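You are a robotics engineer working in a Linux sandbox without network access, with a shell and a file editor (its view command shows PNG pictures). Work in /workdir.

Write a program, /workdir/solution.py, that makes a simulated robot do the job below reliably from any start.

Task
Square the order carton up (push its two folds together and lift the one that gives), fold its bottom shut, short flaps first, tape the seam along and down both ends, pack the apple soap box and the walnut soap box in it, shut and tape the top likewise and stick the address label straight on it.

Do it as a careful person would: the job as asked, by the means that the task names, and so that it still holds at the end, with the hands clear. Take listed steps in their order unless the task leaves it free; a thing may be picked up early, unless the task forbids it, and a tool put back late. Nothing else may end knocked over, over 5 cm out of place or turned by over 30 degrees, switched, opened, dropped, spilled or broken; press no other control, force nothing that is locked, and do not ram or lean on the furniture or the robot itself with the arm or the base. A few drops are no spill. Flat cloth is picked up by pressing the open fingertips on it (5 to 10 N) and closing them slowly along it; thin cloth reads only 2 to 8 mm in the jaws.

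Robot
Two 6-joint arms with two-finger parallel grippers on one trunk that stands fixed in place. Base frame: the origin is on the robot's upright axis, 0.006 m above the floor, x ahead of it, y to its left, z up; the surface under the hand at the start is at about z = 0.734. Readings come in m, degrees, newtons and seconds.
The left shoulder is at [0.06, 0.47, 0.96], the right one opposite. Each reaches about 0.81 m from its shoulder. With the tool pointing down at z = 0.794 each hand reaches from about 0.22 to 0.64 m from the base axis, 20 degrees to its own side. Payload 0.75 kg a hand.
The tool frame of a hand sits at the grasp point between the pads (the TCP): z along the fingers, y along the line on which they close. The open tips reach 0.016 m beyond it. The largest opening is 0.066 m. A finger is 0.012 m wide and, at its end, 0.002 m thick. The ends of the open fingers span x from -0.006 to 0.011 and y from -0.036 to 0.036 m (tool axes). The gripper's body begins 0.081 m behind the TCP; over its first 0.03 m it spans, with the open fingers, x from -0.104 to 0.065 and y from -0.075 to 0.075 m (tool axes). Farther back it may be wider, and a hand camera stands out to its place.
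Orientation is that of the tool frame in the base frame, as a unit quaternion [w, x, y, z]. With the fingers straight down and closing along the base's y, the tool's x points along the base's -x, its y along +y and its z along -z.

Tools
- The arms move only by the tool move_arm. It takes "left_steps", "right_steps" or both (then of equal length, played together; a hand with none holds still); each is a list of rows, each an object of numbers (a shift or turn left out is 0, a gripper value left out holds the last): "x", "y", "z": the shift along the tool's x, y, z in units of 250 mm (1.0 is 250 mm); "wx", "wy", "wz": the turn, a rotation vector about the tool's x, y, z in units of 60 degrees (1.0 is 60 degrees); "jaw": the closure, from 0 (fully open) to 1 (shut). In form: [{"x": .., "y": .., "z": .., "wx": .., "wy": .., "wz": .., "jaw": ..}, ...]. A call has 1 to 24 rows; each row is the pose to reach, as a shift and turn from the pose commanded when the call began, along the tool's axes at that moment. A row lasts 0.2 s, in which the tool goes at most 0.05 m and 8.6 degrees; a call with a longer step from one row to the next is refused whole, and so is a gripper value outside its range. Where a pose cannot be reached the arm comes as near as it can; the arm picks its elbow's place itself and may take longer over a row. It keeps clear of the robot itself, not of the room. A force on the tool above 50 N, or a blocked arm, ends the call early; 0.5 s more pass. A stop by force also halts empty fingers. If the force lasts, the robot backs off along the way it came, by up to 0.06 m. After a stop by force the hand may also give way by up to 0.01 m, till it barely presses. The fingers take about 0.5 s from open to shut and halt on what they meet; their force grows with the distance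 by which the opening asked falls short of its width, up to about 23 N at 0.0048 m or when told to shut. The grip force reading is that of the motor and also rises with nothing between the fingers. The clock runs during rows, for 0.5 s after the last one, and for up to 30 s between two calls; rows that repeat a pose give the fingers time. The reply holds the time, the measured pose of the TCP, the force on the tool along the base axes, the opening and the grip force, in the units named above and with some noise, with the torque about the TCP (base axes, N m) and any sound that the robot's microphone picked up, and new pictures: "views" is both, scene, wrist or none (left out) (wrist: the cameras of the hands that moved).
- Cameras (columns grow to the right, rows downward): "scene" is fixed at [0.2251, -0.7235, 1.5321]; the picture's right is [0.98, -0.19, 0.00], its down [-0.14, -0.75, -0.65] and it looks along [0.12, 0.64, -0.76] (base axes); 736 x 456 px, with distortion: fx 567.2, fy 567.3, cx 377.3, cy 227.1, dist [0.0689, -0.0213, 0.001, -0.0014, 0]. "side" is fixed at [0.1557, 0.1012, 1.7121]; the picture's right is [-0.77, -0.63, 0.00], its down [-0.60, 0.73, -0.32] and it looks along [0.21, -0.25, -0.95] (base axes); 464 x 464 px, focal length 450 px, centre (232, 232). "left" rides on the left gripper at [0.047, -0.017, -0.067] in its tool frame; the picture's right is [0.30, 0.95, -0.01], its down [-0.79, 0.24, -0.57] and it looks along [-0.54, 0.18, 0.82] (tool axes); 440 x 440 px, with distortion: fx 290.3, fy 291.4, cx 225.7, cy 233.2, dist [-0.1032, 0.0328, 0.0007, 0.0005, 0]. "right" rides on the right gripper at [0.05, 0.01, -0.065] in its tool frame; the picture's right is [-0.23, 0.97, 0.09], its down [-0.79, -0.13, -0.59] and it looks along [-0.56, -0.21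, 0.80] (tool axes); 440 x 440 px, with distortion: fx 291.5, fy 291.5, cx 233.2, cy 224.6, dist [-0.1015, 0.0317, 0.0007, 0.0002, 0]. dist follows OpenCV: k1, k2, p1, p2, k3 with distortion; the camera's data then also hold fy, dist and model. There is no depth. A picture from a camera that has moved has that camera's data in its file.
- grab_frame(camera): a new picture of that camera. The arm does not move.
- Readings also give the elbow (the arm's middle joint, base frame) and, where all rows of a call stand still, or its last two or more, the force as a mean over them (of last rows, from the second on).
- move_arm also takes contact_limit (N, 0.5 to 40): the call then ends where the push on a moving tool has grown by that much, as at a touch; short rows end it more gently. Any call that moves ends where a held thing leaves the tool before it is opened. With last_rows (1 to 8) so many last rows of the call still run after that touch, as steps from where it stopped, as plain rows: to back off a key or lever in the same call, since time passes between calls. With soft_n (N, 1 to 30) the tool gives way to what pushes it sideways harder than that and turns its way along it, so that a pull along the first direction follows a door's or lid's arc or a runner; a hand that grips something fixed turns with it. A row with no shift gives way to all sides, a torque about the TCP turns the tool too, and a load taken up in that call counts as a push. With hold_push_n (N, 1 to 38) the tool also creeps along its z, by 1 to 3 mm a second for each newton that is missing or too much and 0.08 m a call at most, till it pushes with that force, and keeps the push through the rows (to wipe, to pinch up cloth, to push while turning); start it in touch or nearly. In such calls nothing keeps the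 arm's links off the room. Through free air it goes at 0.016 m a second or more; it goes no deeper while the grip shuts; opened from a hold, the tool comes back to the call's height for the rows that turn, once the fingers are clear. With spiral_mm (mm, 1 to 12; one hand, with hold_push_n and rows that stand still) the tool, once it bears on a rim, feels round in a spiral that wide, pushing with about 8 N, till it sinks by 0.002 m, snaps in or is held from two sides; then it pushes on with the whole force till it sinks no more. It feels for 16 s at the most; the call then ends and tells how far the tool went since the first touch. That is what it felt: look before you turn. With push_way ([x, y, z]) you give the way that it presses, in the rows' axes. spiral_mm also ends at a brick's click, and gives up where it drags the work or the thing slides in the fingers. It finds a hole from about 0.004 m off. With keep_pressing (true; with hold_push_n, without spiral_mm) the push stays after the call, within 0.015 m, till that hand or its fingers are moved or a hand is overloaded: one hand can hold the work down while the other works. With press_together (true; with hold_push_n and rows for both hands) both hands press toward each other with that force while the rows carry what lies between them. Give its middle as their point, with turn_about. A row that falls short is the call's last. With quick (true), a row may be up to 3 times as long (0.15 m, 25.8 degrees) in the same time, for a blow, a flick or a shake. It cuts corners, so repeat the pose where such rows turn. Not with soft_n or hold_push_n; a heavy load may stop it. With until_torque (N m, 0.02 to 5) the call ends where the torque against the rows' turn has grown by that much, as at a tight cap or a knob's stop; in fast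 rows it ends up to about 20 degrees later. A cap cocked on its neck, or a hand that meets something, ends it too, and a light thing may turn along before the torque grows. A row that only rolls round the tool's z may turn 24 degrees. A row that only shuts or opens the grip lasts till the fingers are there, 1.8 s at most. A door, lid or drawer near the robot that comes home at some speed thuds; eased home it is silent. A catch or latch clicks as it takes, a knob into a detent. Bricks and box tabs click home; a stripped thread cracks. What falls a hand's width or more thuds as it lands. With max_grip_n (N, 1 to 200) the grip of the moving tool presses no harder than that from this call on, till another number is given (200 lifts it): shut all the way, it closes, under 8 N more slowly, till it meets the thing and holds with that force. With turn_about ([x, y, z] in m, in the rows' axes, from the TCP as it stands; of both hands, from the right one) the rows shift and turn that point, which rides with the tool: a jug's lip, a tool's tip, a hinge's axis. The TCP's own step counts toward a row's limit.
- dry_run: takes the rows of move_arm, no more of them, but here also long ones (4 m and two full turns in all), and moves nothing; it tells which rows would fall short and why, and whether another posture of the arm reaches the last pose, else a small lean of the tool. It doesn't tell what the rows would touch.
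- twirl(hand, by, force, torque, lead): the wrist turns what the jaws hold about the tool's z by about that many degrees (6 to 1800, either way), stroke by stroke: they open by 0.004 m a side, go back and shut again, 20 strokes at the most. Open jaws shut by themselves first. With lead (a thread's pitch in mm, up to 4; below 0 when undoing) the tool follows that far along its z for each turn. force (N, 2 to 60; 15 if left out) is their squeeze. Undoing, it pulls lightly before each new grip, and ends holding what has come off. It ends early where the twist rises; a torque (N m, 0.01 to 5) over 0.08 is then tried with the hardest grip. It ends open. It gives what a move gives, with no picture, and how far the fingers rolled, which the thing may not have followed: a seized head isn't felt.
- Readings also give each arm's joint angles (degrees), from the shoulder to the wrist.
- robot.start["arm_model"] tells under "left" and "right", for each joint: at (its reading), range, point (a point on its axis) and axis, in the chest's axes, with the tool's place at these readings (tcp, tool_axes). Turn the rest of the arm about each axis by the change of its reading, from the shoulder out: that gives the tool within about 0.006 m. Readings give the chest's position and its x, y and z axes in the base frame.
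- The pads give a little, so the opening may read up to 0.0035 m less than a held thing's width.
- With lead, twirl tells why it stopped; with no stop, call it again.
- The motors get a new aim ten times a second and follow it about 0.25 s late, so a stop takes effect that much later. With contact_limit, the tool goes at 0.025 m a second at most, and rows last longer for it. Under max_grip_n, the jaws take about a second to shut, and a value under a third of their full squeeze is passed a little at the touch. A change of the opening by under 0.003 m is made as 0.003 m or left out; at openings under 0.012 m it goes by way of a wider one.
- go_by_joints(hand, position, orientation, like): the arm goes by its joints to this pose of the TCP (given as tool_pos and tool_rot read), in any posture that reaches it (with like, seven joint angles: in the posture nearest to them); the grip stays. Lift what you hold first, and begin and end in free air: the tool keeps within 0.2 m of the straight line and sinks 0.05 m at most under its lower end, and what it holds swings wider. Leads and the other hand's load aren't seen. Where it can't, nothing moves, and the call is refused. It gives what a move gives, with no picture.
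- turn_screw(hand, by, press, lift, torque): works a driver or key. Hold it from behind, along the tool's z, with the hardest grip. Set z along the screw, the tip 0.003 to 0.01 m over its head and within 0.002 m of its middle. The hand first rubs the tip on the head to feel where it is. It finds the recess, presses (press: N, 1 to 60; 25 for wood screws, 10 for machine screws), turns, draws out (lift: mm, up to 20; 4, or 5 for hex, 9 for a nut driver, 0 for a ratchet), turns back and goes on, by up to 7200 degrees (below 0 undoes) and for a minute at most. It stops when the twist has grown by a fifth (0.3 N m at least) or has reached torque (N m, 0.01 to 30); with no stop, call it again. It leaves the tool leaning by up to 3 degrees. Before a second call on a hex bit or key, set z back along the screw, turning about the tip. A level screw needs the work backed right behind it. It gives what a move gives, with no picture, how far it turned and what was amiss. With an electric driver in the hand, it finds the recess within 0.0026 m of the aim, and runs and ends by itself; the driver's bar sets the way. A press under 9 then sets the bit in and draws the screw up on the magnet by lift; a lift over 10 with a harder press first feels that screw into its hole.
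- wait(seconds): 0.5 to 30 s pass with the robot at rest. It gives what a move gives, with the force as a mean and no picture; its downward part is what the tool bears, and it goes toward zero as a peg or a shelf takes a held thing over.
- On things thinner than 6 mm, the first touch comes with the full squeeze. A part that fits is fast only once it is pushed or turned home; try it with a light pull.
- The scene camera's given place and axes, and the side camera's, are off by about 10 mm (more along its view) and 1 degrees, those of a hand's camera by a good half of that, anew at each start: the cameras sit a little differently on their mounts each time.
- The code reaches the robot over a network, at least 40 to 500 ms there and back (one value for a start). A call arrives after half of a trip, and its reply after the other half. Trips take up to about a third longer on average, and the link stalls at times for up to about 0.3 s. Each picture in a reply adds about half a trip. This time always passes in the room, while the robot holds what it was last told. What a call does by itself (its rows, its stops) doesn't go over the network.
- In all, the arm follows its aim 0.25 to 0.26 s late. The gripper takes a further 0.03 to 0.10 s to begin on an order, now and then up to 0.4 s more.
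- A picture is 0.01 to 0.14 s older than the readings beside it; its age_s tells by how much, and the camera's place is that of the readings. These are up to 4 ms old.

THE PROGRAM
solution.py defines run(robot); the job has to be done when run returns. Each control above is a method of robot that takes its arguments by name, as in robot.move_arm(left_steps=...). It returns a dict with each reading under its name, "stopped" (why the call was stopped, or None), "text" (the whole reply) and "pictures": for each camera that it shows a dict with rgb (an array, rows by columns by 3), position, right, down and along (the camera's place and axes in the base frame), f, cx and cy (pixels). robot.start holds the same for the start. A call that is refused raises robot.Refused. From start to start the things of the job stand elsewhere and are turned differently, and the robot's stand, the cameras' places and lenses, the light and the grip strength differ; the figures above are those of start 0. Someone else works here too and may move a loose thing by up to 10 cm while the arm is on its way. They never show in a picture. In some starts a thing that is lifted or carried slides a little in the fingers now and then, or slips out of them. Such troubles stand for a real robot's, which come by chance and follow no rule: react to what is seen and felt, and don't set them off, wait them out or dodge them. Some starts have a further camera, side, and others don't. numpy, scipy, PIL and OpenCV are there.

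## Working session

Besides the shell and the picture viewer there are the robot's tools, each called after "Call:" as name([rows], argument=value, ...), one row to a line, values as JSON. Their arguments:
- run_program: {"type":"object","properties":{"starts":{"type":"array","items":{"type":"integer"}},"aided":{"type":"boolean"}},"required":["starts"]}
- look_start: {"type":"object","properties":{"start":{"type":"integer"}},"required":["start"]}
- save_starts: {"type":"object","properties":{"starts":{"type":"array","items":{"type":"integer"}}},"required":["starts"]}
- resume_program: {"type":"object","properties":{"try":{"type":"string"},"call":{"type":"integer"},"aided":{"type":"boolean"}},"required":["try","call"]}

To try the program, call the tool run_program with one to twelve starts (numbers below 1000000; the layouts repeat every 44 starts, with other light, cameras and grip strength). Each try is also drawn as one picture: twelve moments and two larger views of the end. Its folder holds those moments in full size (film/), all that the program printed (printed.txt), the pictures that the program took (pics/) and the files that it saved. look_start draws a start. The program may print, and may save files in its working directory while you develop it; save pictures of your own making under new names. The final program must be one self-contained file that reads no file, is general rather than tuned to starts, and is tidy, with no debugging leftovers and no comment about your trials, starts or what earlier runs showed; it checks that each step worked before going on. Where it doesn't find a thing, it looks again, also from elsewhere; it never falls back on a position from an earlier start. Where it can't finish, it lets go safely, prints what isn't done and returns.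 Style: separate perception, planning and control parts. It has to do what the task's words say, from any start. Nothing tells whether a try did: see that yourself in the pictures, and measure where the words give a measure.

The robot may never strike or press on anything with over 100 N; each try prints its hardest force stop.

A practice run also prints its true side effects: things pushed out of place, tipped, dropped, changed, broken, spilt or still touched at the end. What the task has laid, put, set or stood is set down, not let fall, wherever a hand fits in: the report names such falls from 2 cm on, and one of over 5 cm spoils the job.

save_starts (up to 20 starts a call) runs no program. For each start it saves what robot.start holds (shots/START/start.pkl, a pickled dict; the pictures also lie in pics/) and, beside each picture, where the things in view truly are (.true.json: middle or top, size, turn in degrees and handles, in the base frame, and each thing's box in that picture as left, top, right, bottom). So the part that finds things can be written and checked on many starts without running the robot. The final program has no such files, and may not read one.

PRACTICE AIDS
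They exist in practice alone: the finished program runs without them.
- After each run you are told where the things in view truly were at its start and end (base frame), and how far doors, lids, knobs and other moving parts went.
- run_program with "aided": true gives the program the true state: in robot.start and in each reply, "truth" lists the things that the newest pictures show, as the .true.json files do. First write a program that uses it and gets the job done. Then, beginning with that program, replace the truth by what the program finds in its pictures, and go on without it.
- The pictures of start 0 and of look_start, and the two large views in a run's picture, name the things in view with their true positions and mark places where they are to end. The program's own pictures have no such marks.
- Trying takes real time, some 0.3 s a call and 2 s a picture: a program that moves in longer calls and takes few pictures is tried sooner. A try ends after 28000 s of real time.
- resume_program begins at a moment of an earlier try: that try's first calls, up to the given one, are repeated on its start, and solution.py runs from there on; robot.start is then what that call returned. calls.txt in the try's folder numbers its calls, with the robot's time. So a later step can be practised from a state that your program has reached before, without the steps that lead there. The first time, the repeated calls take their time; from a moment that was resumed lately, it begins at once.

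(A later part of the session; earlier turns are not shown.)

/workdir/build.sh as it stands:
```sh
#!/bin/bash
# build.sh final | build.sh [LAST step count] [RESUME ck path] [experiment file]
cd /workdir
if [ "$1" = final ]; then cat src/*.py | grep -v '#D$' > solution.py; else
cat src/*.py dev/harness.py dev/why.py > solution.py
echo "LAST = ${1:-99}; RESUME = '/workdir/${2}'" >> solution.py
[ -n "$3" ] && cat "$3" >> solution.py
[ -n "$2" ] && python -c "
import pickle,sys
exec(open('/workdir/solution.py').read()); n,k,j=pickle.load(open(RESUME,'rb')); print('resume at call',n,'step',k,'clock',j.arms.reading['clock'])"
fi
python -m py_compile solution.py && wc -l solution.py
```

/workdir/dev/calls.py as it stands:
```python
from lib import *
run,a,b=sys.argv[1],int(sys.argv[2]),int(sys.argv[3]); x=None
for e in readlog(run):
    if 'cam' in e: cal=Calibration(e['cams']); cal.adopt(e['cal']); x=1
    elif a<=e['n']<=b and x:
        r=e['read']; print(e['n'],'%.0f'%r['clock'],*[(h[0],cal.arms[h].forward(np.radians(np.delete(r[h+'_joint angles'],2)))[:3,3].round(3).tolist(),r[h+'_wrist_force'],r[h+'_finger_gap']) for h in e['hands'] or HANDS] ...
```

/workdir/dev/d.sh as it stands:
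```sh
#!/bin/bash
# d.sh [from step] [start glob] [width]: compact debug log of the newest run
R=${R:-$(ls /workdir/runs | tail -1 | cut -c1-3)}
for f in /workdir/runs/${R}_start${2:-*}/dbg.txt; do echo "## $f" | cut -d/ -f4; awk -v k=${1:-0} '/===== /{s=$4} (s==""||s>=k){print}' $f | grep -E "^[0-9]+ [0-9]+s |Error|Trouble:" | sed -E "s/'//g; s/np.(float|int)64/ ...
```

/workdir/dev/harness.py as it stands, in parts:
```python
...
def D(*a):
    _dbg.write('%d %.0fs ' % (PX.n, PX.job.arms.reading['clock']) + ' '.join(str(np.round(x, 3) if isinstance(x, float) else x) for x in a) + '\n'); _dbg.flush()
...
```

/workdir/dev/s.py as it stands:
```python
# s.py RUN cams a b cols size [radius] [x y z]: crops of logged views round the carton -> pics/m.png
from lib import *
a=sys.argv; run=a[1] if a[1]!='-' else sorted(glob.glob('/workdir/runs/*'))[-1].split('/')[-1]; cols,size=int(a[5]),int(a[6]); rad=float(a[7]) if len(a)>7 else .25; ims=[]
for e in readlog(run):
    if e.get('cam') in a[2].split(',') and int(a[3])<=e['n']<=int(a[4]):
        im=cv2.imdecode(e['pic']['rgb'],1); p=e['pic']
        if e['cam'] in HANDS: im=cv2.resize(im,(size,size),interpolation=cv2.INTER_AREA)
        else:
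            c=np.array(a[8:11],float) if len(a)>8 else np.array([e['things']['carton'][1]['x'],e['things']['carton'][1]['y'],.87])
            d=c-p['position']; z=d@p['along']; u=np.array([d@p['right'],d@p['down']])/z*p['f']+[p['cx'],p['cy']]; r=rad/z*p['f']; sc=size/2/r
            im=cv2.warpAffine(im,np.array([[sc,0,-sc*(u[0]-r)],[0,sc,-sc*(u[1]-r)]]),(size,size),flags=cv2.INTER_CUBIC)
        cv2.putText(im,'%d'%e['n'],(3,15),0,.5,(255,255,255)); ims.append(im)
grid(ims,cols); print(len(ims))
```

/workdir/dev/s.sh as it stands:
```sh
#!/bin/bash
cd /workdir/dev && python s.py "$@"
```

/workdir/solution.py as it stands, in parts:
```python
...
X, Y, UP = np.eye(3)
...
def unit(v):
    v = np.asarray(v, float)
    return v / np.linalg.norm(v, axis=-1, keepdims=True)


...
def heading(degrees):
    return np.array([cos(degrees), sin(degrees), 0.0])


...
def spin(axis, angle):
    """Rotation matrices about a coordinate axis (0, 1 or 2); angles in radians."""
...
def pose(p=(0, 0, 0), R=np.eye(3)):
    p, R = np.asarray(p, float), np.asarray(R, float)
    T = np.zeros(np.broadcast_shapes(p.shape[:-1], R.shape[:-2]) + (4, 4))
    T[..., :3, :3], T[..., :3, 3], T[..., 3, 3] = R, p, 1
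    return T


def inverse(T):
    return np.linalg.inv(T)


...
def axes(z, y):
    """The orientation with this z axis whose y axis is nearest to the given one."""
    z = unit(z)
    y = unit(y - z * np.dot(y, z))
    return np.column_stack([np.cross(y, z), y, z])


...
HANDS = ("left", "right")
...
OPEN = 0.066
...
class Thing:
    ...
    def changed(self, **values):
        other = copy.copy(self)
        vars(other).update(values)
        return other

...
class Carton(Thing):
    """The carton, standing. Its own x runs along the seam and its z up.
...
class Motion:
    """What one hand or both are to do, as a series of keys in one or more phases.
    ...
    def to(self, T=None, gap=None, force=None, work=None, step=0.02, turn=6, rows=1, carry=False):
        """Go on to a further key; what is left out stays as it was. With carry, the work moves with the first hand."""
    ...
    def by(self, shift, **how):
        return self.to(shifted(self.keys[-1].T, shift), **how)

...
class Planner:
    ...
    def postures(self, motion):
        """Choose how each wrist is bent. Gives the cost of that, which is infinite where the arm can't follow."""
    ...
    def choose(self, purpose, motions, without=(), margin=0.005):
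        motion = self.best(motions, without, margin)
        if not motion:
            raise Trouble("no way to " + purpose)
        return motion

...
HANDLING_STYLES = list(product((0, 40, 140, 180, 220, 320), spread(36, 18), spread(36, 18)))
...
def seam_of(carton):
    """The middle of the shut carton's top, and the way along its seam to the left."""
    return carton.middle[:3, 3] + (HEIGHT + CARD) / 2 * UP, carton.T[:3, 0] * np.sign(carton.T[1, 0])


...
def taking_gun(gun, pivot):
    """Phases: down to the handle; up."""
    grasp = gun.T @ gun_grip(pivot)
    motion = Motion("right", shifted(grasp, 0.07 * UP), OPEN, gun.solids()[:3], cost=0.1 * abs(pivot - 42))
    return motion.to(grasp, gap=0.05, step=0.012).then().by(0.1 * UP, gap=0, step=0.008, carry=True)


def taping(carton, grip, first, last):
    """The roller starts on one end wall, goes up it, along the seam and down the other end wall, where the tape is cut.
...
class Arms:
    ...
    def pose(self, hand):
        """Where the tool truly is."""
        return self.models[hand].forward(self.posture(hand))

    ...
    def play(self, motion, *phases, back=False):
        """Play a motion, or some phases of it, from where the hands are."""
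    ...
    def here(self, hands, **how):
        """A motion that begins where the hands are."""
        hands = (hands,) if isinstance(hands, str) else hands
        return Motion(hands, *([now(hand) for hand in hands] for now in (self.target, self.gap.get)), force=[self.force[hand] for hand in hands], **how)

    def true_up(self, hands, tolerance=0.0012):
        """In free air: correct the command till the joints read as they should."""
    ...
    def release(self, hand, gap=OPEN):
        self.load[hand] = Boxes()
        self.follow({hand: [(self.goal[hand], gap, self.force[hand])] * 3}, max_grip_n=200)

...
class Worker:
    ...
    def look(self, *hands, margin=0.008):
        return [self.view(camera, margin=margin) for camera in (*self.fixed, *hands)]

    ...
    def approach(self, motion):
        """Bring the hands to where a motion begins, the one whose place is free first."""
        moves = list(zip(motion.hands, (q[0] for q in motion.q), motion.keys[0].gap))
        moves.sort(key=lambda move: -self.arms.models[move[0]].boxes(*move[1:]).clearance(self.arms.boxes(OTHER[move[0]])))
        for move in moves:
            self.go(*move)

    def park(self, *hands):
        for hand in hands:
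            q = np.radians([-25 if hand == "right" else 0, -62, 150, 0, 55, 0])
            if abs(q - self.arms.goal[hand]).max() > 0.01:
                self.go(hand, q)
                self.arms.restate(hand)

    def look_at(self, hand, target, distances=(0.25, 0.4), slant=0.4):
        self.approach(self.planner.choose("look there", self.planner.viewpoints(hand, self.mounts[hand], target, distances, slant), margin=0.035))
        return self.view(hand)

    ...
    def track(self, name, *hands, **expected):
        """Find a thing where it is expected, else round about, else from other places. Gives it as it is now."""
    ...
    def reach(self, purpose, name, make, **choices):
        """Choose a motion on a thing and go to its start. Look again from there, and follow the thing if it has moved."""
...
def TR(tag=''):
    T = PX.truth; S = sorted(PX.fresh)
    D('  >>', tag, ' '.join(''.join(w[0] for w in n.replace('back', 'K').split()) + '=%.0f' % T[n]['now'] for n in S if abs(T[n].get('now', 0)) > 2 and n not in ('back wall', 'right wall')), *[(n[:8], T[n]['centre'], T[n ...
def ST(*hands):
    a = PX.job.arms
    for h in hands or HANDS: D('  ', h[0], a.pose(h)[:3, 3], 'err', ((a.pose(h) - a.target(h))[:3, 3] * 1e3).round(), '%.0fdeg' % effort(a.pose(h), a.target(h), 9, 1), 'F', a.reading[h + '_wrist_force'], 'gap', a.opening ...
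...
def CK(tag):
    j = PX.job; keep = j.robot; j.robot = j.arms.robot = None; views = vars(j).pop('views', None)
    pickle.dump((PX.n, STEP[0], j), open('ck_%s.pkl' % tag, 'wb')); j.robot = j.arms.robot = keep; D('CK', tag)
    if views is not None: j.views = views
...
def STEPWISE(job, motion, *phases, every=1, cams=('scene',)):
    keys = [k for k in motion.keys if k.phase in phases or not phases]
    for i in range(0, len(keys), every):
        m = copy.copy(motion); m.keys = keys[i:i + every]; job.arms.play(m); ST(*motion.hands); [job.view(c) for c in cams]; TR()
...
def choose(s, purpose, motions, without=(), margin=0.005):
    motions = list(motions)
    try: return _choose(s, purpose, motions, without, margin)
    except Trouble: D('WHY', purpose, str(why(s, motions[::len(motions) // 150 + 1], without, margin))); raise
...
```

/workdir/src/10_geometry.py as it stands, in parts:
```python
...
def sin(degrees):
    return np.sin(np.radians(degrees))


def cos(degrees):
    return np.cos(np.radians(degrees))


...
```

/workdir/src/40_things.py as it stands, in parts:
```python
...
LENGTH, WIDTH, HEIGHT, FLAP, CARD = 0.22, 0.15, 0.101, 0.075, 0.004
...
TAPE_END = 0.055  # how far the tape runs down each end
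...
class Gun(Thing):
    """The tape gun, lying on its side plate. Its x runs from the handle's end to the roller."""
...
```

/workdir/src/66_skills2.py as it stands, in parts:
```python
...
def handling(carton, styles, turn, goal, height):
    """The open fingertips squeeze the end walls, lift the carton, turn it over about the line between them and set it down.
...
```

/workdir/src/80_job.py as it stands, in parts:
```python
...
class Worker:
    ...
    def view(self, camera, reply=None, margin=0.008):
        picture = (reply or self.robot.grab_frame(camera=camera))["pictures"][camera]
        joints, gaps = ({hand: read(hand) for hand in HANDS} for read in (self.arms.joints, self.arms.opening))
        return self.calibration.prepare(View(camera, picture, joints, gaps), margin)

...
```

Call:
resume_program(try="055_start3", call=310, aided=true)

```text
start 3: the program ran to its end; ended at 473 s after 88 calls; force stops 0; side effects: order box back bottom is still touched; order gun is still touched; picture: runs/056_start3/film.png
truly, at the start (base frame, m): order carton middle [0.403, -0.085, 0.739], turned -82.0 degrees; apple soap box middle [0.366, 0.352, 0.752], turned -157.0 degrees; order carton inside top [0.359, -0.091, 0.816], turned -82.0 degrees; walnut soap box middle [0.364, 0.217, 0.752], turned 119.0 degrees; address label middle [0.533, 0.14, 0.813], turned -75.0 degrees; order carton left bottom flap middle [0.314, -0.062, 0.746], turned to 0.0 degrees (shut 90.0, open 0.0); order carton left wall middle [0.398, -0.05, 0.746], turned to 2.0 degrees (shut 90.0, open 0.0); order carton front bottom flap middle [0.316, -0.098, 0.739], turned to 0.0 degrees (shut 90.0, open 0.0); order carton left top flap middle [0.482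, -0.038, 0.746], turned to 0.0 degrees (shut 90.0, open 0.0); order carton front top flap middle [0.491, -0.072, 0.739], turned to 0.0 degrees (shut 90.0, open 0.0); order carton back bottom flap middle [0.337, -0.246, 0.748], turned to 0.0 degrees (shut 90.0, open 0.0); order carton back wall middle [0.425, -0.233, 0.748], turned to 178.0 degrees (shut 90.0, open 0.0); label feeder middle [0.558, 0.146, 0.775], turned -75.0 degrees; order carton right bottom flap middle [0.346, -0.28, 0.742], turned to -0.0 degrees (shut 90.0, open 0.0); order carton right wall middle [0.43, -0.268, 0.742], turned to 2.0 degrees (shut 90.0, open 0.0); order carton back top flap middle [0.513, -0.22, 0.748], turned to 0.0 degrees (shut 90.0, open 0.0)
truly, at the end (base frame, m): order carton middle [0.333, -0.152, 0.864], turned -42.0 degrees; apple soap box middle [0.366, 0.352, 0.752], turned -157.0 degrees; order carton inside top [0.385, -0.096, 0.909], turned -42.0 degrees; walnut soap box middle [0.54, 0.317, 0.752], turned 119.0 degrees; address label middle [0.533, 0.14, 0.813], turned -75.0 degrees; red tape gun middle [0.23, 0.047, 1.049], turned -43.0 degrees; order carton back bottom flap middle [0.416, -0.072, 0.914], turned to 90.4 degrees (shut 90.0, open 0.0); order carton left bottom flap middle [0.332, -0.049, 0.909], turned to 92.0 degrees (shut 90.0, open 0.0); order carton back wall middle [0.442, -0.043, 0.864], turned to 92.5 degrees (shut 90.0, open 0.0); order carton left wall middle [0.305, -0.022, 0.864], turned to 87.5 degrees (shut 90.0, open 0.0); order carton front bottom flap middle [0.359, -0.124, 0.914], turned to 90.3 degrees (shut 90.0, open 0.0); order carton right bottom flap middle [0.443, -0.147, 0.909], turned to 92.9 degrees (shut 90.0, open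 0.0); order carton back top flap middle [0.441, -0.044, 0.775], turned to 0.2 degrees (shut 90.0, open 0.0); order carton right wall middle [0.47, -0.173, 0.864], turned to 87.5 degrees (shut 90.0, open 0.0); order carton front top flap middle [0.334, -0.152, 0.775], turned to 1.5 degrees (shut 90.0, open 0.0); order carton right top flap middle [0.47, -0.174, 0.779], turned to -0.0 degrees (shut 90.0, open 0.0)
truly, parts that move: order carton left bottom flap turns from 90 (shut) to 0 (open) degrees: 0 at the start, 0 to 92.3 on the way, 92 at the end; order carton left wall turns from 90 (shut) to 0 (open) degrees: 2 at the start, 2 to 87.5 on the way, 87.5 at the end; order carton front bottom flap turns from 90 (shut) to 0 (open) degrees: 0 at the start, 0 to 90.4 on the way, 90.3 at the end; order carton left top flap turns from 90 (shut) to 0 (open) degrees: 0 at the start, 0 to 1 on the way, 0.9 at the end; order carton front top flap turns from 90 (shut) to 0 (open) degrees: 0 at the start, 0 to 3.8 on the way, 1.5 at the end; order carton back bottom flap turns from 90 (shut) to 0 (open) degrees: 0 at the start, 0 to 90.4 on the way, 90.4 at the end; order carton back wall turns from 90 (shut) to 0 (open) degrees: 178 at the start, 92.5 to 178 on the way, 92.5 at the end; order carton right bottom flap turns from 90 (shut) to 0 (open) degrees: -0 at the start, -0 to 93 on the way, 92.9 at the end
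clock 473 calls 398 cpu 3
```

```bash
cd /workdir && sed -i 's/s\/np.float64\/\/g;/s\/np.(float|int)64\/\/g; s\/order ca \/C\/; s\/red tape \/G\/;/' dev/d.sh; dev/d.sh
```

```text
056_start3
310 417s {along:.06 aside:.06 lean:40 swing:90 roll:-1}
311 418s r [ .522 -.223 1.038] err [-1. 3. -2.] 1deg F [1.4 1.8 -7.9] gap .022
314 420s r [ .522 -.225 1.039] err [-1. . -1.] 0deg F [-4.0 -1.3 -5.8] gap .022
315 422s r [ .501 -.205 1.04 ] err [ . 1. -.] 0deg F [8.5 4.0 -3.7] gap .022
318 422s >> Kbf=90 fbf=90 ftf=4 lbf=92 lw=88 rbf=93 (order ca [.329 -.151 .864] -43.0 90) (red tape [.514 -.217 1.001] -13.0 90)
319 424s r [ .502 -.208 1.04 ] err [ 1. -3. -.] 0deg F [12.6 -.8 -4.2] gap .022
322 424s >> Kbf=90 fbf=90 ftf=4 lbf=92 lw=88 rbf=93 (order ca [.329 -.151 .864] -43.0 90) (red tape [.512 -.218 1.0] -4.0 90)
323 424s ! rip rip
323 427s r [ .5 -.204 1.106] err [-1. 1. 11.] 4deg F [3.2 -3.9 -3.1] gap .022
326 427s >> Kbf=90 fbf=90 ftf=4 lbf=92 lw=88 rbf=93 (order ca [.329 -.151 .864] -43.0 90) (red tape [.492 -.188 1.066] 117.0 92)
327 427s ! rip
327 429s r [ .481 -.183 1.106] err [-15. 18. .] 7deg F [1.1 .5 -3.8] gap .022
330 429s >> Kbf=90 fbf=90 ftf=4 lbf=92 lw=88 rbf=93 (order ca [.329 -.151 .864] -43.0 90) (red tape [.488 -.19 1.064] 131.0 90)
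331 431s r [ .46 -.169 1.111] err [-5. 3. 2.] 3deg F [6.2 2.3 8.4] gap .022
334 431s >> Kbf=90 fbf=90 ftf=4 lbf=92 lw=88 rbf=93 (order ca [.329 -.152 .864] -43.0 90) (red tape [.471 -.18 1.07] 18.0 91)
335 431s ! rip rip
335 434s r [ .407 -.122 1.114] err [-5. . 4.] 2deg F [3.1 1.1 6.6] gap .022
338 434s >> Kbf=90 fbf=90 ftf=4 lbf=92 lw=88 rbf=93 (order ca [.329 -.152 .864] -43.0 90) (red tape [.419 -.134 1.073] -33.0 91)
338 434s CK half
342 437s >> Kbf=90 fbf=90 ftf=4 lbf=92 lw=87 rbf=93 (order ca [.329 -.151 .864] -43.0 90) (red tape [.419 -.134 1.072] -32.0 91)
350 446s >> Kbf=90 fbf=90 ftf=4 lbf=92 lw=87 rbf=93 (order ca [.329 -.151 .864] -43.0 90) (red tape [.418 -.134 1.072] -33.0 91)
350 446s CK aside
351 446s ! rip
351 449s r [ .356 -.071 1.112] err [-2. 1. 20.] 3deg F [-1.1 -6.3 15.7] gap .022
354 449s >> Kbf=90 fbf=90 ftf=3 lbf=92 lw=87 rbf=93 (order ca [.329 -.151 .864] -43.0 90) (red tape [.377 -.09 1.078] -36.0 92)
355 452s r [ .305 -.02 1.087] err [ 1. 2. 12.] 4deg F [1.7 -5.7 12.9] gap .023
358 452s >> Kbf=90 fbf=90 ftf=3 lbf=92 lw=87 rbf=93 (order ca [.329 -.151 .864] -43.0 90) (red tape [.333 -.045 1.066] -40.0 90)
359 452s ! rip rip
359 455s r [.247 .029 1.062] err [-3. 1. 4.] 2deg F [2.6 -5.1 7.4] gap .023
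362 455s >> Kbf=90 fbf=90 ftf=3 lbf=92 lw=87 rbf=93 (order ca [.329 -.151 .864] -43.0 90) (red tape [.277 .002 1.05] -42.0 89)
363 455s ! rip
363 458s r [.182 .081 1.032] err [-15. 3. -9.] 5deg F [.0 -9.5 -4.0] gap .023
366 458s >> Kbf=90 fbf=90 ftf=3 lbf=92 lw=87 rbf=93 (order ca [.33 -.151 .864] -43.0 90) (red tape [.212 .051 1.013] -44.0 92)
367 460s r [.187 .084 1.025] err [ -2. -2. -10.] 4deg F [-.8 -8.9 -5.3] gap .022
370 460s >> Kbf=90 fbf=90 ftf=3 lbf=92 lw=87 rbf=93 (order ca [.33 -.151 .864] -43.0 90) (red tape [.221 .051 1.017] -45.0 91)
371 460s ! rip
371 462s r [.183 .086 1. ] err [-5. -1. -1.] 1deg F [-6.1 6.6 -.2] gap .022
374 462s >> Kbf=90 fbf=90 lbf=92 lw=87 rbf=93 (order ca [.332 -.152 .864] -43.0 90) (red tape [.219 .054 .995] -44.0 90)
375 462s ! rip
375 464s r [.183 .086 .975] err [-4. -1. 1.] 1deg F [-6.2 5.4 -1.2] gap .022
378 464s >> Kbf=90 fbf=90 lbf=92 lw=88 rbf=93 (order ca [.333 -.152 .864] -43.0 90) (red tape [.219 .054 .969] -44.0 90)
378 464s CK down
379 466s r [.192 .076 .987] err [-7. -. -2.] 1deg F [-7.1 16.5 -6.5] gap .022
382 466s >> Kbf=90 fbf=90 lbf=92 lw=88 rbf=93 (order ca [.333 -.152 .864] -43.0 90) (red tape [.228 .044 .978] -44.0 90)
383 468s r [.205 .065 1.007] err [-5. -1. 2.] 2deg F [-6.1 16.1 -5.7] gap .022
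386 468s >> Kbf=90 fbf=90 lbf=92 lw=88 rbf=93 (order ca [.333 -.152 .864] -42.0 90) (red tape [.241 .034 .993] -43.0 90)
387 470s r [.199 .074 1.005] err [-1. -1. .] 1deg F [1.1 -10.1 -2.6] gap .022
390 470s >> Kbf=90 fbf=90 lbf=92 lw=88 rbf=93 (order ca [.333 -.152 .864] -42.0 90) (red tape [.23 .046 .99] -43.0 90)
391 471s r [.199 .074 1.035] err [-1. -2. -.] 1deg F [-.7 2.1 -8.3] gap .022
394 471s >> Kbf=90 fbf=90 lbf=92 lw=88 rbf=93 (order ca [.333 -.152 .864] -42.0 90) (red tape [.23 .045 1.019] -43.0 90)
395 473s r [.198 .075 1.065] err [-1. -. -.] 1deg F [-.1 1.8 -7.7] gap .022
398 473s >> Kbf=90 fbf=90 lbf=92 lw=88 rbf=93 (order ca [.333 -.152 .864] -42.0 90) (red tape [.23 .047 1.049] -43.0 90)
```

```bash
cd /workdir && dev/s.sh - scene 316 398 6 260 0.24 0.36 -0.07 0.93
```

```text
20
```

View /workdir/pics/m.png

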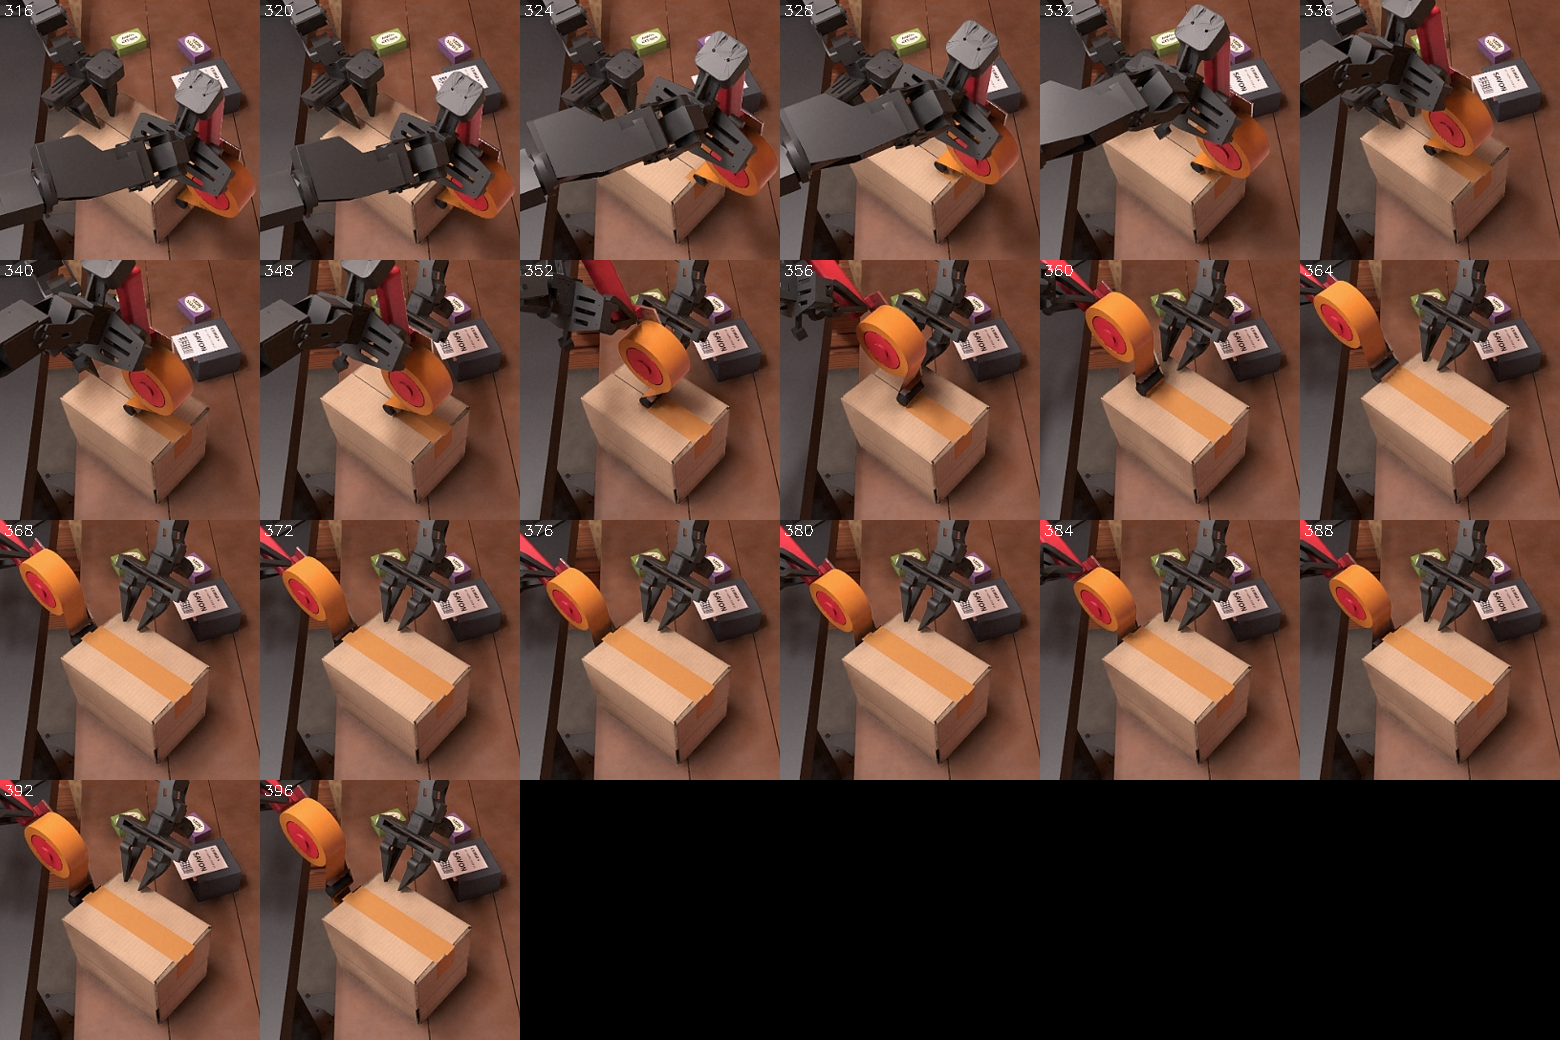

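View /workdir/runs/056_start3/film.png

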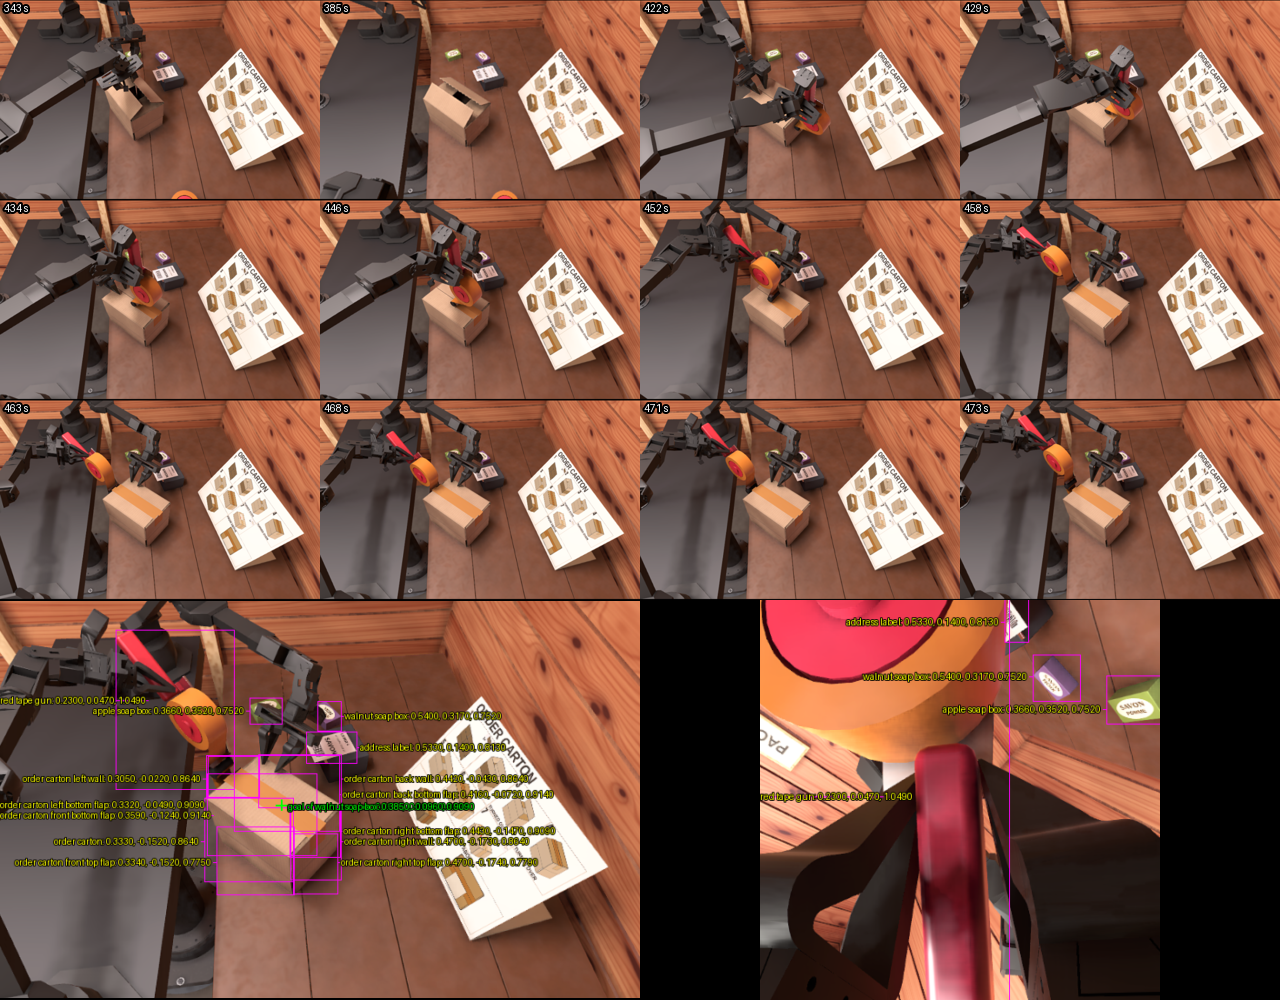

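```bash
cd /workdir && cat > /tmp/x2.py <<'EOF'
def side_look(job,hand,target,out):
    P=job.planner; ms=[]
    for _ in range(600):
        s=unit(-out-UP*P.random.uniform(.4,1.6)+P.random.normal(0,.4,3)*[1,1,0]); cam=pose(target-s*P.random.uniform(.17,.27),axes(s,heading(P.random.uniform(0,360))))
        ms.append(Motion(hand,cam@pose(R=spin(0,-.15))@inverse(job.mounts[hand]),OPEN,cost=4*(1+s@out)))
    job.approach(P.choose('look',ms,margin=.025)); job.look(hand)
def experiment(job):
    A=job.arms; P=job.planner; c=job.things['carton']
    t=taping(c,job.grip,90,28); A.play(t,3,4)
    A.play(A.here('left').to(force=0,rows=3).by(.04*UP)); job.park('left')
    m=taking_gun(job.home,42); m.keys=m.keys[::-1]; P.postures(m); job.approach(m); A.true_up(['right']); A.play(m,1); ST('right'); job.look(); TR()
    A.release('right',.05); A.play(m,0); job.things['gun']=job.home; job.track('gun','right'); TR()
    job.track('carton'); c=job.things['carton']; top,a=seam_of(c)
    side_look(job,'left',top+.11*a-.02*UP,a); job.park('left'); side_look(job,'right',top-.11*a-.02*UP,-a); job.look_at('right',top,(.2,.25),.1); job.park('right'); CK('taped')
    g=Carton(.39,-.06,110,c.table).changed(below=90)
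    m=job.reach('flip','carton',handling,styles=HANDLING_STYLES,turn=[180,-180],goal=[g],height=[.15,.21])
    A.play(m,0); ST(); A.play(m,1); STEPWISE(job,m,2,every=5); A.play(m,3)
    job.things['carton']=g; job.track('carton',*HANDS); TR(); CK('flipped')
EOF
./build.sh 0 runs/056_start3/ck_down.pkl /tmp/x2.py; echo "SHOW.append('red tape gun')" >> solution.py
```

```text
resume at call 378 step 3 clock 464.5
1969 solution.py
```

Call:
resume_program(try="056_start3", call=378, aided=true)

```text
start 3: the program ran to its end; ended at 575 s after 59 calls; force stops 1, the hardest at 50 N; side effects: order box front bottom is still touched; picture: runs/057_start3/film.png
truly, at the start (base frame, m): order carton middle [0.403, -0.085, 0.739], turned -82.0 degrees; apple soap box middle [0.366, 0.352, 0.752], turned -157.0 degrees; order carton inside top [0.359, -0.091, 0.816], turned -82.0 degrees; walnut soap box middle [0.364, 0.217, 0.752], turned 119.0 degrees; address label middle [0.533, 0.14, 0.813], turned -75.0 degrees; order carton left bottom flap middle [0.314, -0.062, 0.746], turned to 0.0 degrees (shut 90.0, open 0.0); order carton left wall middle [0.398, -0.05, 0.746], turned to 2.0 degrees (shut 90.0, open 0.0); order carton front bottom flap middle [0.316, -0.098, 0.739], turned to 0.0 degrees (shut 90.0, open 0.0); order carton left top flap middle [0.482, -0.038, 0.746], turned to 0.0 degrees (shut 90.0, open 0.0); order carton front top flap middle [0.491, -0.072, 0.739], turned to 0.0 degrees (shut 90.0, open 0.0); order carton back bottom flap middle [0.337, -0.246, 0.748], turned to 0.0 degrees (shut 90.0, open 0.0); order carton back wall middle [0.425, -0.233, 0.748], turned to 178.0 degrees (shut 90.0, open 0.0); label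 feeder middle [0.558, 0.146, 0.775], turned -75.0 degrees; order carton right bottom flap middle [0.346, -0.28, 0.742], turned to -0.0 degrees (shut 90.0, open 0.0); order carton right wall middle [0.43, -0.268, 0.742], turned to 2.0 degrees (shut 90.0, open 0.0); order carton back top flap middle [0.513, -0.22, 0.748], turned to 0.0 degrees (shut 90.0, open 0.0)
truly, at the end (base frame, m): order carton middle [0.378, -0.075, 0.863], turned -65.0 degrees; apple soap box middle [0.366, 0.352, 0.752], turned -157.0 degrees; order carton inside top [0.448, -0.043, 0.906], turned -65.0 degrees; walnut soap box middle [0.54, 0.317, 0.752], turned 119.0 degrees; address label middle [0.533, 0.14, 0.813], turned -75.0 degrees; order carton left bottom flap middle [0.417, 0.021, 0.907], turned to 91.5 degrees (shut 90.0, open 0.0); order carton right bottom flap middle [0.482, -0.112, 0.907], turned to 92.4 degrees (shut 90.0, open 0.0); order carton left wall middle [0.402, 0.056, 0.862], turned to 87.4 degrees (shut 90.0, open 0.0); order carton front bottom flap middle [0.413, -0.059, 0.913], turned to 90.4 degrees (shut 90.0, open 0.0); order carton right wall middle [0.496, -0.148, 0.862], turned to 87.4 degrees (shut 90.0, open 0.0); order carton back bottom flap middle [0.486, -0.032, 0.911], turned to 90.3 degrees (shut 90.0, open 0.0); order carton right top flap middle [0.494, -0.147, 0.777], turned to 1.5 degrees (shut 90.0, open 0.0); order carton left top flap middle [0.4, 0.056, 0.777], turned to -1.4 degrees (shut 90.0, open 0.0); order carton front top flap middle [0.37, -0.078, 0.775], turned to -9.8 degrees (shut 90.0, open 0.0); order carton back wall middle [0.52, -0.017, 0.86], turned to 92.6 degrees (shut 90.0, open 0.0); order carton back top flap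 middle [0.508, -0.022, 0.774], turned to 17.9 degrees (shut 90.0, open 0.0)
truly, parts that move: order carton left bottom flap turns from 90 (shut) to 0 (open) degrees: 0 at the start, 0 to 92.3 on the way, 91.5 at the end; order carton left wall turns from 90 (shut) to 0 (open) degrees: 2 at the start, 2 to 87.5 on the way, 87.4 at the end; order carton front bottom flap turns from 90 (shut) to 0 (open) degrees: 0 at the start, 0 to 90.4 on the way, 90.4 at the end; order carton left top flap turns from 90 (shut) to 0 (open) degrees: 0 at the start, -1.4 to 1.4 on the way, -1.4 at the end; order carton front top flap turns from 90 (shut) to 0 (open) degrees: 0 at the start, -9.8 to 3.8 on the way, -9.8 at the end; order carton back bottom flap turns from 90 (shut) to 0 (open) degrees: 0 at the start, 0 to 90.4 on the way, 90.3 at the end; order carton back wall turns from 90 (shut) to 0 (open) degrees: 178 at the start, 92.5 to 178 on the way, 92.6 at the end; order carton right bottom flap turns from 90 (shut) to 0 (open) degrees: -0 at the start, -0 to 92.9 on the way, 92.4 at the end
FAILED in step 3 Trouble('stopped in row 15 (right hand): the force on the tool passed its limit at 50 N (the readings are from after the stop); the commanded pose is 
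clock 575 calls 437 cpu 16
```

```bash
cd /workdir && sed -i 's/| cut -c1-\${3/| sed -E "s\/np.int64\/\/g; s\/order ca \/C\/; s\/red tape \/G\/" | cut -c1-${3/' dev/d.sh; dev/d.sh
```

```text
057_start3
383 475s ! snap
387 494s r [ .471 -.516 .802] err [ 1. -1. 1.] 0deg F [-.6 -.4 .0] gap .022
389 494s >> fbf=90 rbf=93 (C[.332 -.152 .864] -42.0 90) (G[.509 -.494 .8] 8.0 1)
394 498s see gun {x:.523 y:-.511 yaw:4.6} agr [(.94 4) (.72 102) (.47 92)] res .88 err [1. 3. 1.] .6
394 498s >> fbf=90 rbf=93 (C[.332 -.152 .864] -42.0 90) (G[.522 -.514 .766] 4.0 0)
396 498s see carton {x:.385 y:-.095 yaw:137.6 corner:88.7 f0:88.3 f1:89.9 f2:83.8 f3:89.7} agr [(.53 355) (.54 271)] res .69 err [-. 2. -.] -.4
411 524s CK taped
411 524s flip {styles:{left:(140 (36) (-18)) right:(0 (-36) (0))} turn:-180 height:.21} 3.221
417 537s see carton {x:.385 y:-.097 yaw:137.2 corner:86.1 f0:89.9 f1:89.8 f2:65.3 f3:89.7} agr [(.61 229) (.6 279) (.37 54) (.6 29)] res .71 err [-3. 2. -.] -.8
417 537s flip {styles:{left:(140 (36) (-18)) right:(0 (-36) (0))} turn:-180 height:.21} 1.982
423 546s see carton {x:.385 y:-.097 yaw:137.4 corner:87.1 f0:91.5 f1:89.6 f2:62.5 f3:89.0} agr [(.64 219) (.65 282) (.33 56) (.72 38)] res .71 err [-2. 1. -.] -.6
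428 553s l [ .293 -.006 .858] err [-2. . 2.] 1deg F [-16.6 20.6 2.7] gap .056
428 553s r [ .485 -.193 .86 ] err [ 7. -9. 2.] 2deg F [21.7 -11.9 -3.6] gap .056
430 560s l [.344 .031 .941] err [-14. -13. 6.] 3deg F [-.9 -.3 -4.4] gap .056
430 560s r [ .404 -.182 .943] err [-19. 27. 9.] 6deg F [-6.8 -4.9 14.9] gap .056
431 560s >> Kbf=90 Ktf=6 fbf=90 ftf=-4 lbf=92 lw=88 rbf=92 (C[.305 -.117 .864] -71.0 90)
433 566s l [.355 .041 .958] err [-12. -11. 4.] 2deg F [3.4 -3.1 -5.3] gap .056
433 566s r [ .41 -.171 .956] err [-25. 29. 5.] 5deg F [-2.9 -1.9 1.8] gap .055
434 566s >> Kbf=90 Ktf=8 fbf=90 ftf=-4 lbf=92 lw=87 rbf=92 (C[.35 -.076 .864] -66.0 90)
435 571s l [.345 .051 .973] err [-5. -7. 9.] 2deg F [.0 -.3 -5.4] gap .056
435 571s r [ .402 -.16 .961] err [-27. 30. -1.] 5deg F [-6.8 -1.8 1.6] gap .056
436 571s >> Kbf=90 Ktf=6 fbf=90 lbf=92 lw=87 rbf=92 (C[.352 -.074 .864] -65.0 90)
437 571s ! stopped in row 15 (right hand):the force on the tool passed its limit at 50 N (the readings are from after the stop); the commanded pose is now the measured one 
437 575s Traceback (most recent call last):
sol.Trouble:stopped in row 15 (right hand):the force on the tool passed its limit at 50 N (the readings are from after the stop); the commanded pose is now the measured one
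```

```bash
cd /workdir && cd dev && python calls.py 057 379 386 | cut -c1-200; cd ..; dev/s.sh - left,right 397 411 3 520
```

```text
3
```

View /workdir/pics/m.png

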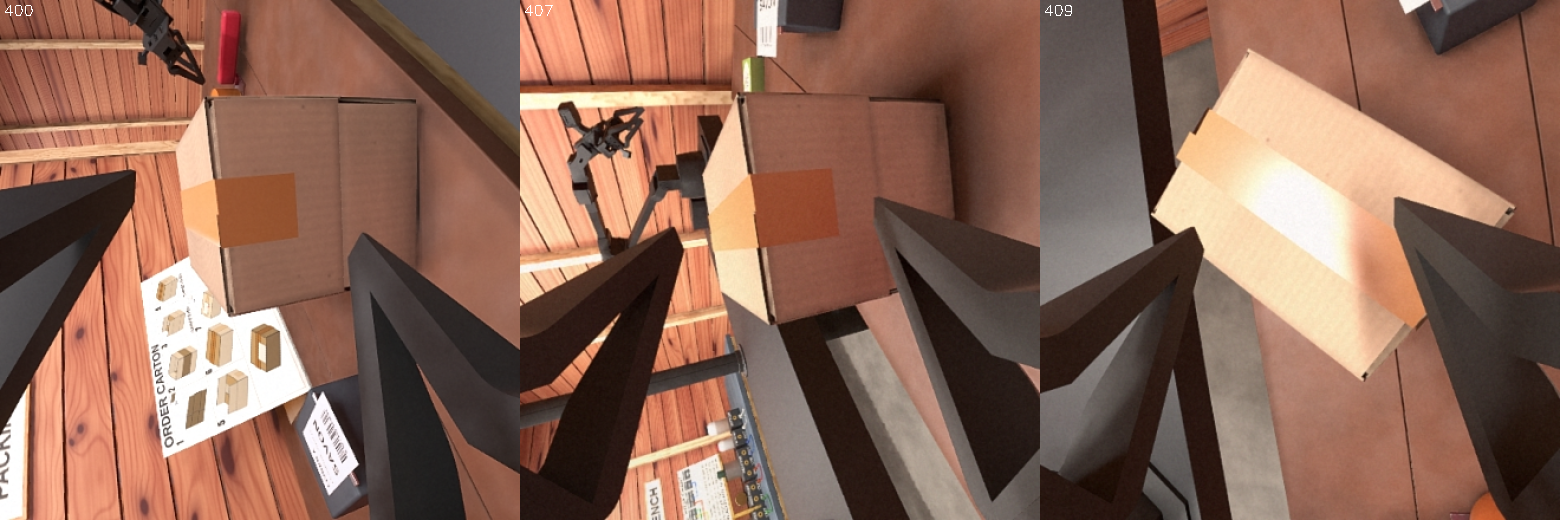

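```bash
cd /workdir && cat > /tmp/x3.py <<'EOF'
def experiment(job):
    A=job.arms; c=job.things['carton']; top,ahead=seam_of(c); end=LENGTH/2+CARD
    d=lambda a: cos(a)*ahead+sin(a)*UP
    for e in (36,44,48,52,56,60,65,70,76):
        R=axes(np.cross(UP,ahead),d(e+90)); off=max(.0125,.027*sin(e)-.011*cos(e))
        g=pose(top+(end+off)*ahead-TAPE_END*UP-R@Gun.roller,R)
        A.play(A.here('right').to(g@job.grip,turn=2)); D(e); ST('right'); job.view('side')
EOF
./build.sh 0 runs/056_start3/ck_down.pkl /tmp/x3.py
```

```text
resume at call 378 step 3 clock 464.5
1958 solution.py
```

Call:
resume_program(try="056_start3", call=378)

```text
start 3: the program ran to its end; ended at 479 s after 18 calls; force stops 0; side effects: order box back bottom is still touched; order gun is still touched; picture: runs/058_start3/film.png
truly, at the start (base frame, m): order carton middle [0.403, -0.085, 0.739], turned -82.0 degrees; apple soap box middle [0.366, 0.352, 0.752], turned -157.0 degrees; order carton inside top [0.359, -0.091, 0.816], turned -82.0 degrees; walnut soap box middle [0.364, 0.217, 0.752], turned 119.0 degrees; address label middle [0.533, 0.14, 0.813], turned -75.0 degrees; order carton left bottom flap middle [0.314, -0.062, 0.746], turned to 0.0 degrees (shut 90.0, open 0.0); order carton left wall middle [0.398, -0.05, 0.746], turned to 2.0 degrees (shut 90.0, open 0.0); order carton front bottom flap middle [0.316, -0.098, 0.739], turned to 0.0 degrees (shut 90.0, open 0.0); order carton left top flap middle [0.482, -0.038, 0.746], turned to 0.0 degrees (shut 90.0, open 0.0); order carton front top flap middle [0.491, -0.072, 0.739], turned to 0.0 degrees (shut 90.0, open 0.0); order carton back bottom flap middle [0.337, -0.246, 0.748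], turned to 0.0 degrees (shut 90.0, open 0.0); order carton back wall middle [0.425, -0.233, 0.748], turned to 178.0 degrees (shut 90.0, open 0.0); label feeder middle [0.558, 0.146, 0.775], turned -75.0 degrees; order carton right bottom flap middle [0.346, -0.28, 0.742], turned to -0.0 degrees (shut 90.0, open 0.0); order carton right wall middle [0.43, -0.268, 0.742], turned to 2.0 degrees (shut 90.0, open 0.0); order carton back top flap middle [0.513, -0.22, 0.748], turned to 0.0 degrees (shut 90.0, open 0.0)
truly, at the end (base frame, m): order carton middle [0.335, -0.152, 0.864], turned -42.0 degrees; apple soap box middle [0.366, 0.352, 0.752], turned -157.0 degrees; order carton inside top [0.386, -0.095, 0.909], turned -42.0 degrees; walnut soap box middle [0.54, 0.317, 0.752], turned 119.0 degrees; address label middle [0.533, 0.14, 0.813], turned -75.0 degrees; red tape gun middle [0.288, -0.011, 1.02], turned -39.0 degrees; order carton back bottom flap middle [0.417, -0.071, 0.914], turned to 90.4 degrees (shut 90.0, open 0.0); order carton left bottom flap middle [0.333, -0.049, 0.909], turned to 92.0 degrees (shut 90.0, open 0.0); order carton back wall middle [0.443, -0.043, 0.864], turned to 92.4 degrees (shut 90.0, open 0.0); order carton left wall middle [0.306, -0.022, 0.864], turned to 87.6 degrees (shut 90.0, open 0.0); order carton front bottom flap middle [0.36, -0.124, 0.914], turned to 90.3 degrees (shut 90.0, open 0.0); order carton right bottom flap middle [0.444, -0.146, 0.909], turned to 92.8 degrees (shut 90.0, open 0.0); order carton back top flap middle [0.442, -0.043, 0.775], turned to 1.1 degrees (shut 90.0, open 0.0); order carton right wall middle [0.471, -0.173, 0.864], turned to 87.6 degrees (shut 90.0, open 0.0); order carton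 front top flap middle [0.335, -0.152, 0.775], turned to 0.6 degrees (shut 90.0, open 0.0); order carton right top flap middle [0.471, -0.173, 0.779], turned to -0.0 degrees (shut 90.0, open 0.0)
truly, parts that move: order carton left bottom flap turns from 90 (shut) to 0 (open) degrees: 0 at the start, 0 to 92.3 on the way, 92 at the end; order carton left wall turns from 90 (shut) to 0 (open) degrees: 2 at the start, 2 to 87.6 on the way, 87.6 at the end; order carton front bottom flap turns from 90 (shut) to 0 (open) degrees: 0 at the start, 0 to 90.4 on the way, 90.3 at the end; order carton left top flap turns from 90 (shut) to 0 (open) degrees: 0 at the start, 0 to 0 on the way, 0 at the end; order carton front top flap turns from 90 (shut) to 0 (open) degrees: 0 at the start, 0 to 1.8 on the way, 0.6 at the end; order carton back bottom flap turns from 90 (shut) to 0 (open) degrees: 0 at the start, 0 to 90.4 on the way, 90.4 at the end; order carton back wall turns from 90 (shut) to 0 (open) degrees: 178 at the start, 92.4 to 178 on the way, 92.4 at the end; order carton right bottom flap turns from 90 (shut) to 0 (open) degrees: -0 at the start, -0 to 92.9 on the way, 92.8 at the end
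clock 478 calls 396 cpu 0
```

```bash
cd /workdir && dev/d.sh; cat > /tmp/x3.py <<'EOF'
def experiment(job):
    A=job.arms; c=job.things['carton']=job.things['carton'].changed(flap2=90,x=.385,y=-.097)
    g=Carton(.39,-.06,110,c.table).changed(below=90)
    m=handling(c,{'left':(140,36,-18),'right':(0,-36,0)},-180,g,.21); job.planner.postures(m); job.approach(m); A.true_up(HANDS)
    A.play(m,0); ST(); job.look(*HANDS); TR(); CK('squeezed')
    m.keys=[k for k in m.keys if k.phase>0][:5]; STEPWISE(job,m,cams=('scene','left','right'))
EOF
./build.sh 0 runs/057_start3/ck_taped.pkl /tmp/x3.py
```

```text
058_start3
379 467s 36
379 467s r [.196 .074 .988] err [-5. -1. -4.] 1deg F [-5.9 17.7 -5.4] gap .022
381 468s 44
381 468s r [.208 .061 1.005] err [-6. -1. -3.] 1deg F [-5.9 15.3 -5.0] gap .022
383 468s ! snap
383 470s 48
383 470s r [.217 .054 1.013] err [-6. -1. -3.] 1deg F [-5.9 15.4 -4.7] gap .022
385 471s 52
385 471s r [.223 .048 1.02 ] err [-6. -. -2.] 1deg F [-6.2 15.2 -4.3] gap .022
387 472s 56
387 472s r [.228 .042 1.027] err [-8. . -1.] 2deg F [-5.6 15.9 -1.8] gap .022
389 474s 60
389 474s r [.234 .036 1.035] err [-9. 1. 2.] 3deg F [-5.4 14.9 .2] gap .022
391 475s 65
391 475s r [.243 .029 1.043] err [-10. 3. 6.] 3deg F [-7.0 13.4 1.6] gap .022
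393 477s 70
393 477s r [.252 .02 1.049] err [-11. 3. 8.] 3deg F [-7.1 12.6 3.7] gap .022
395 478s 76
395 478s r [.264 .009 1.056] err [-12. 4. 13.] 3deg F [-5.9 13.5 5.1] gap .022
resume at call 411 step 3 clock 524.1
1957 solution.py
```

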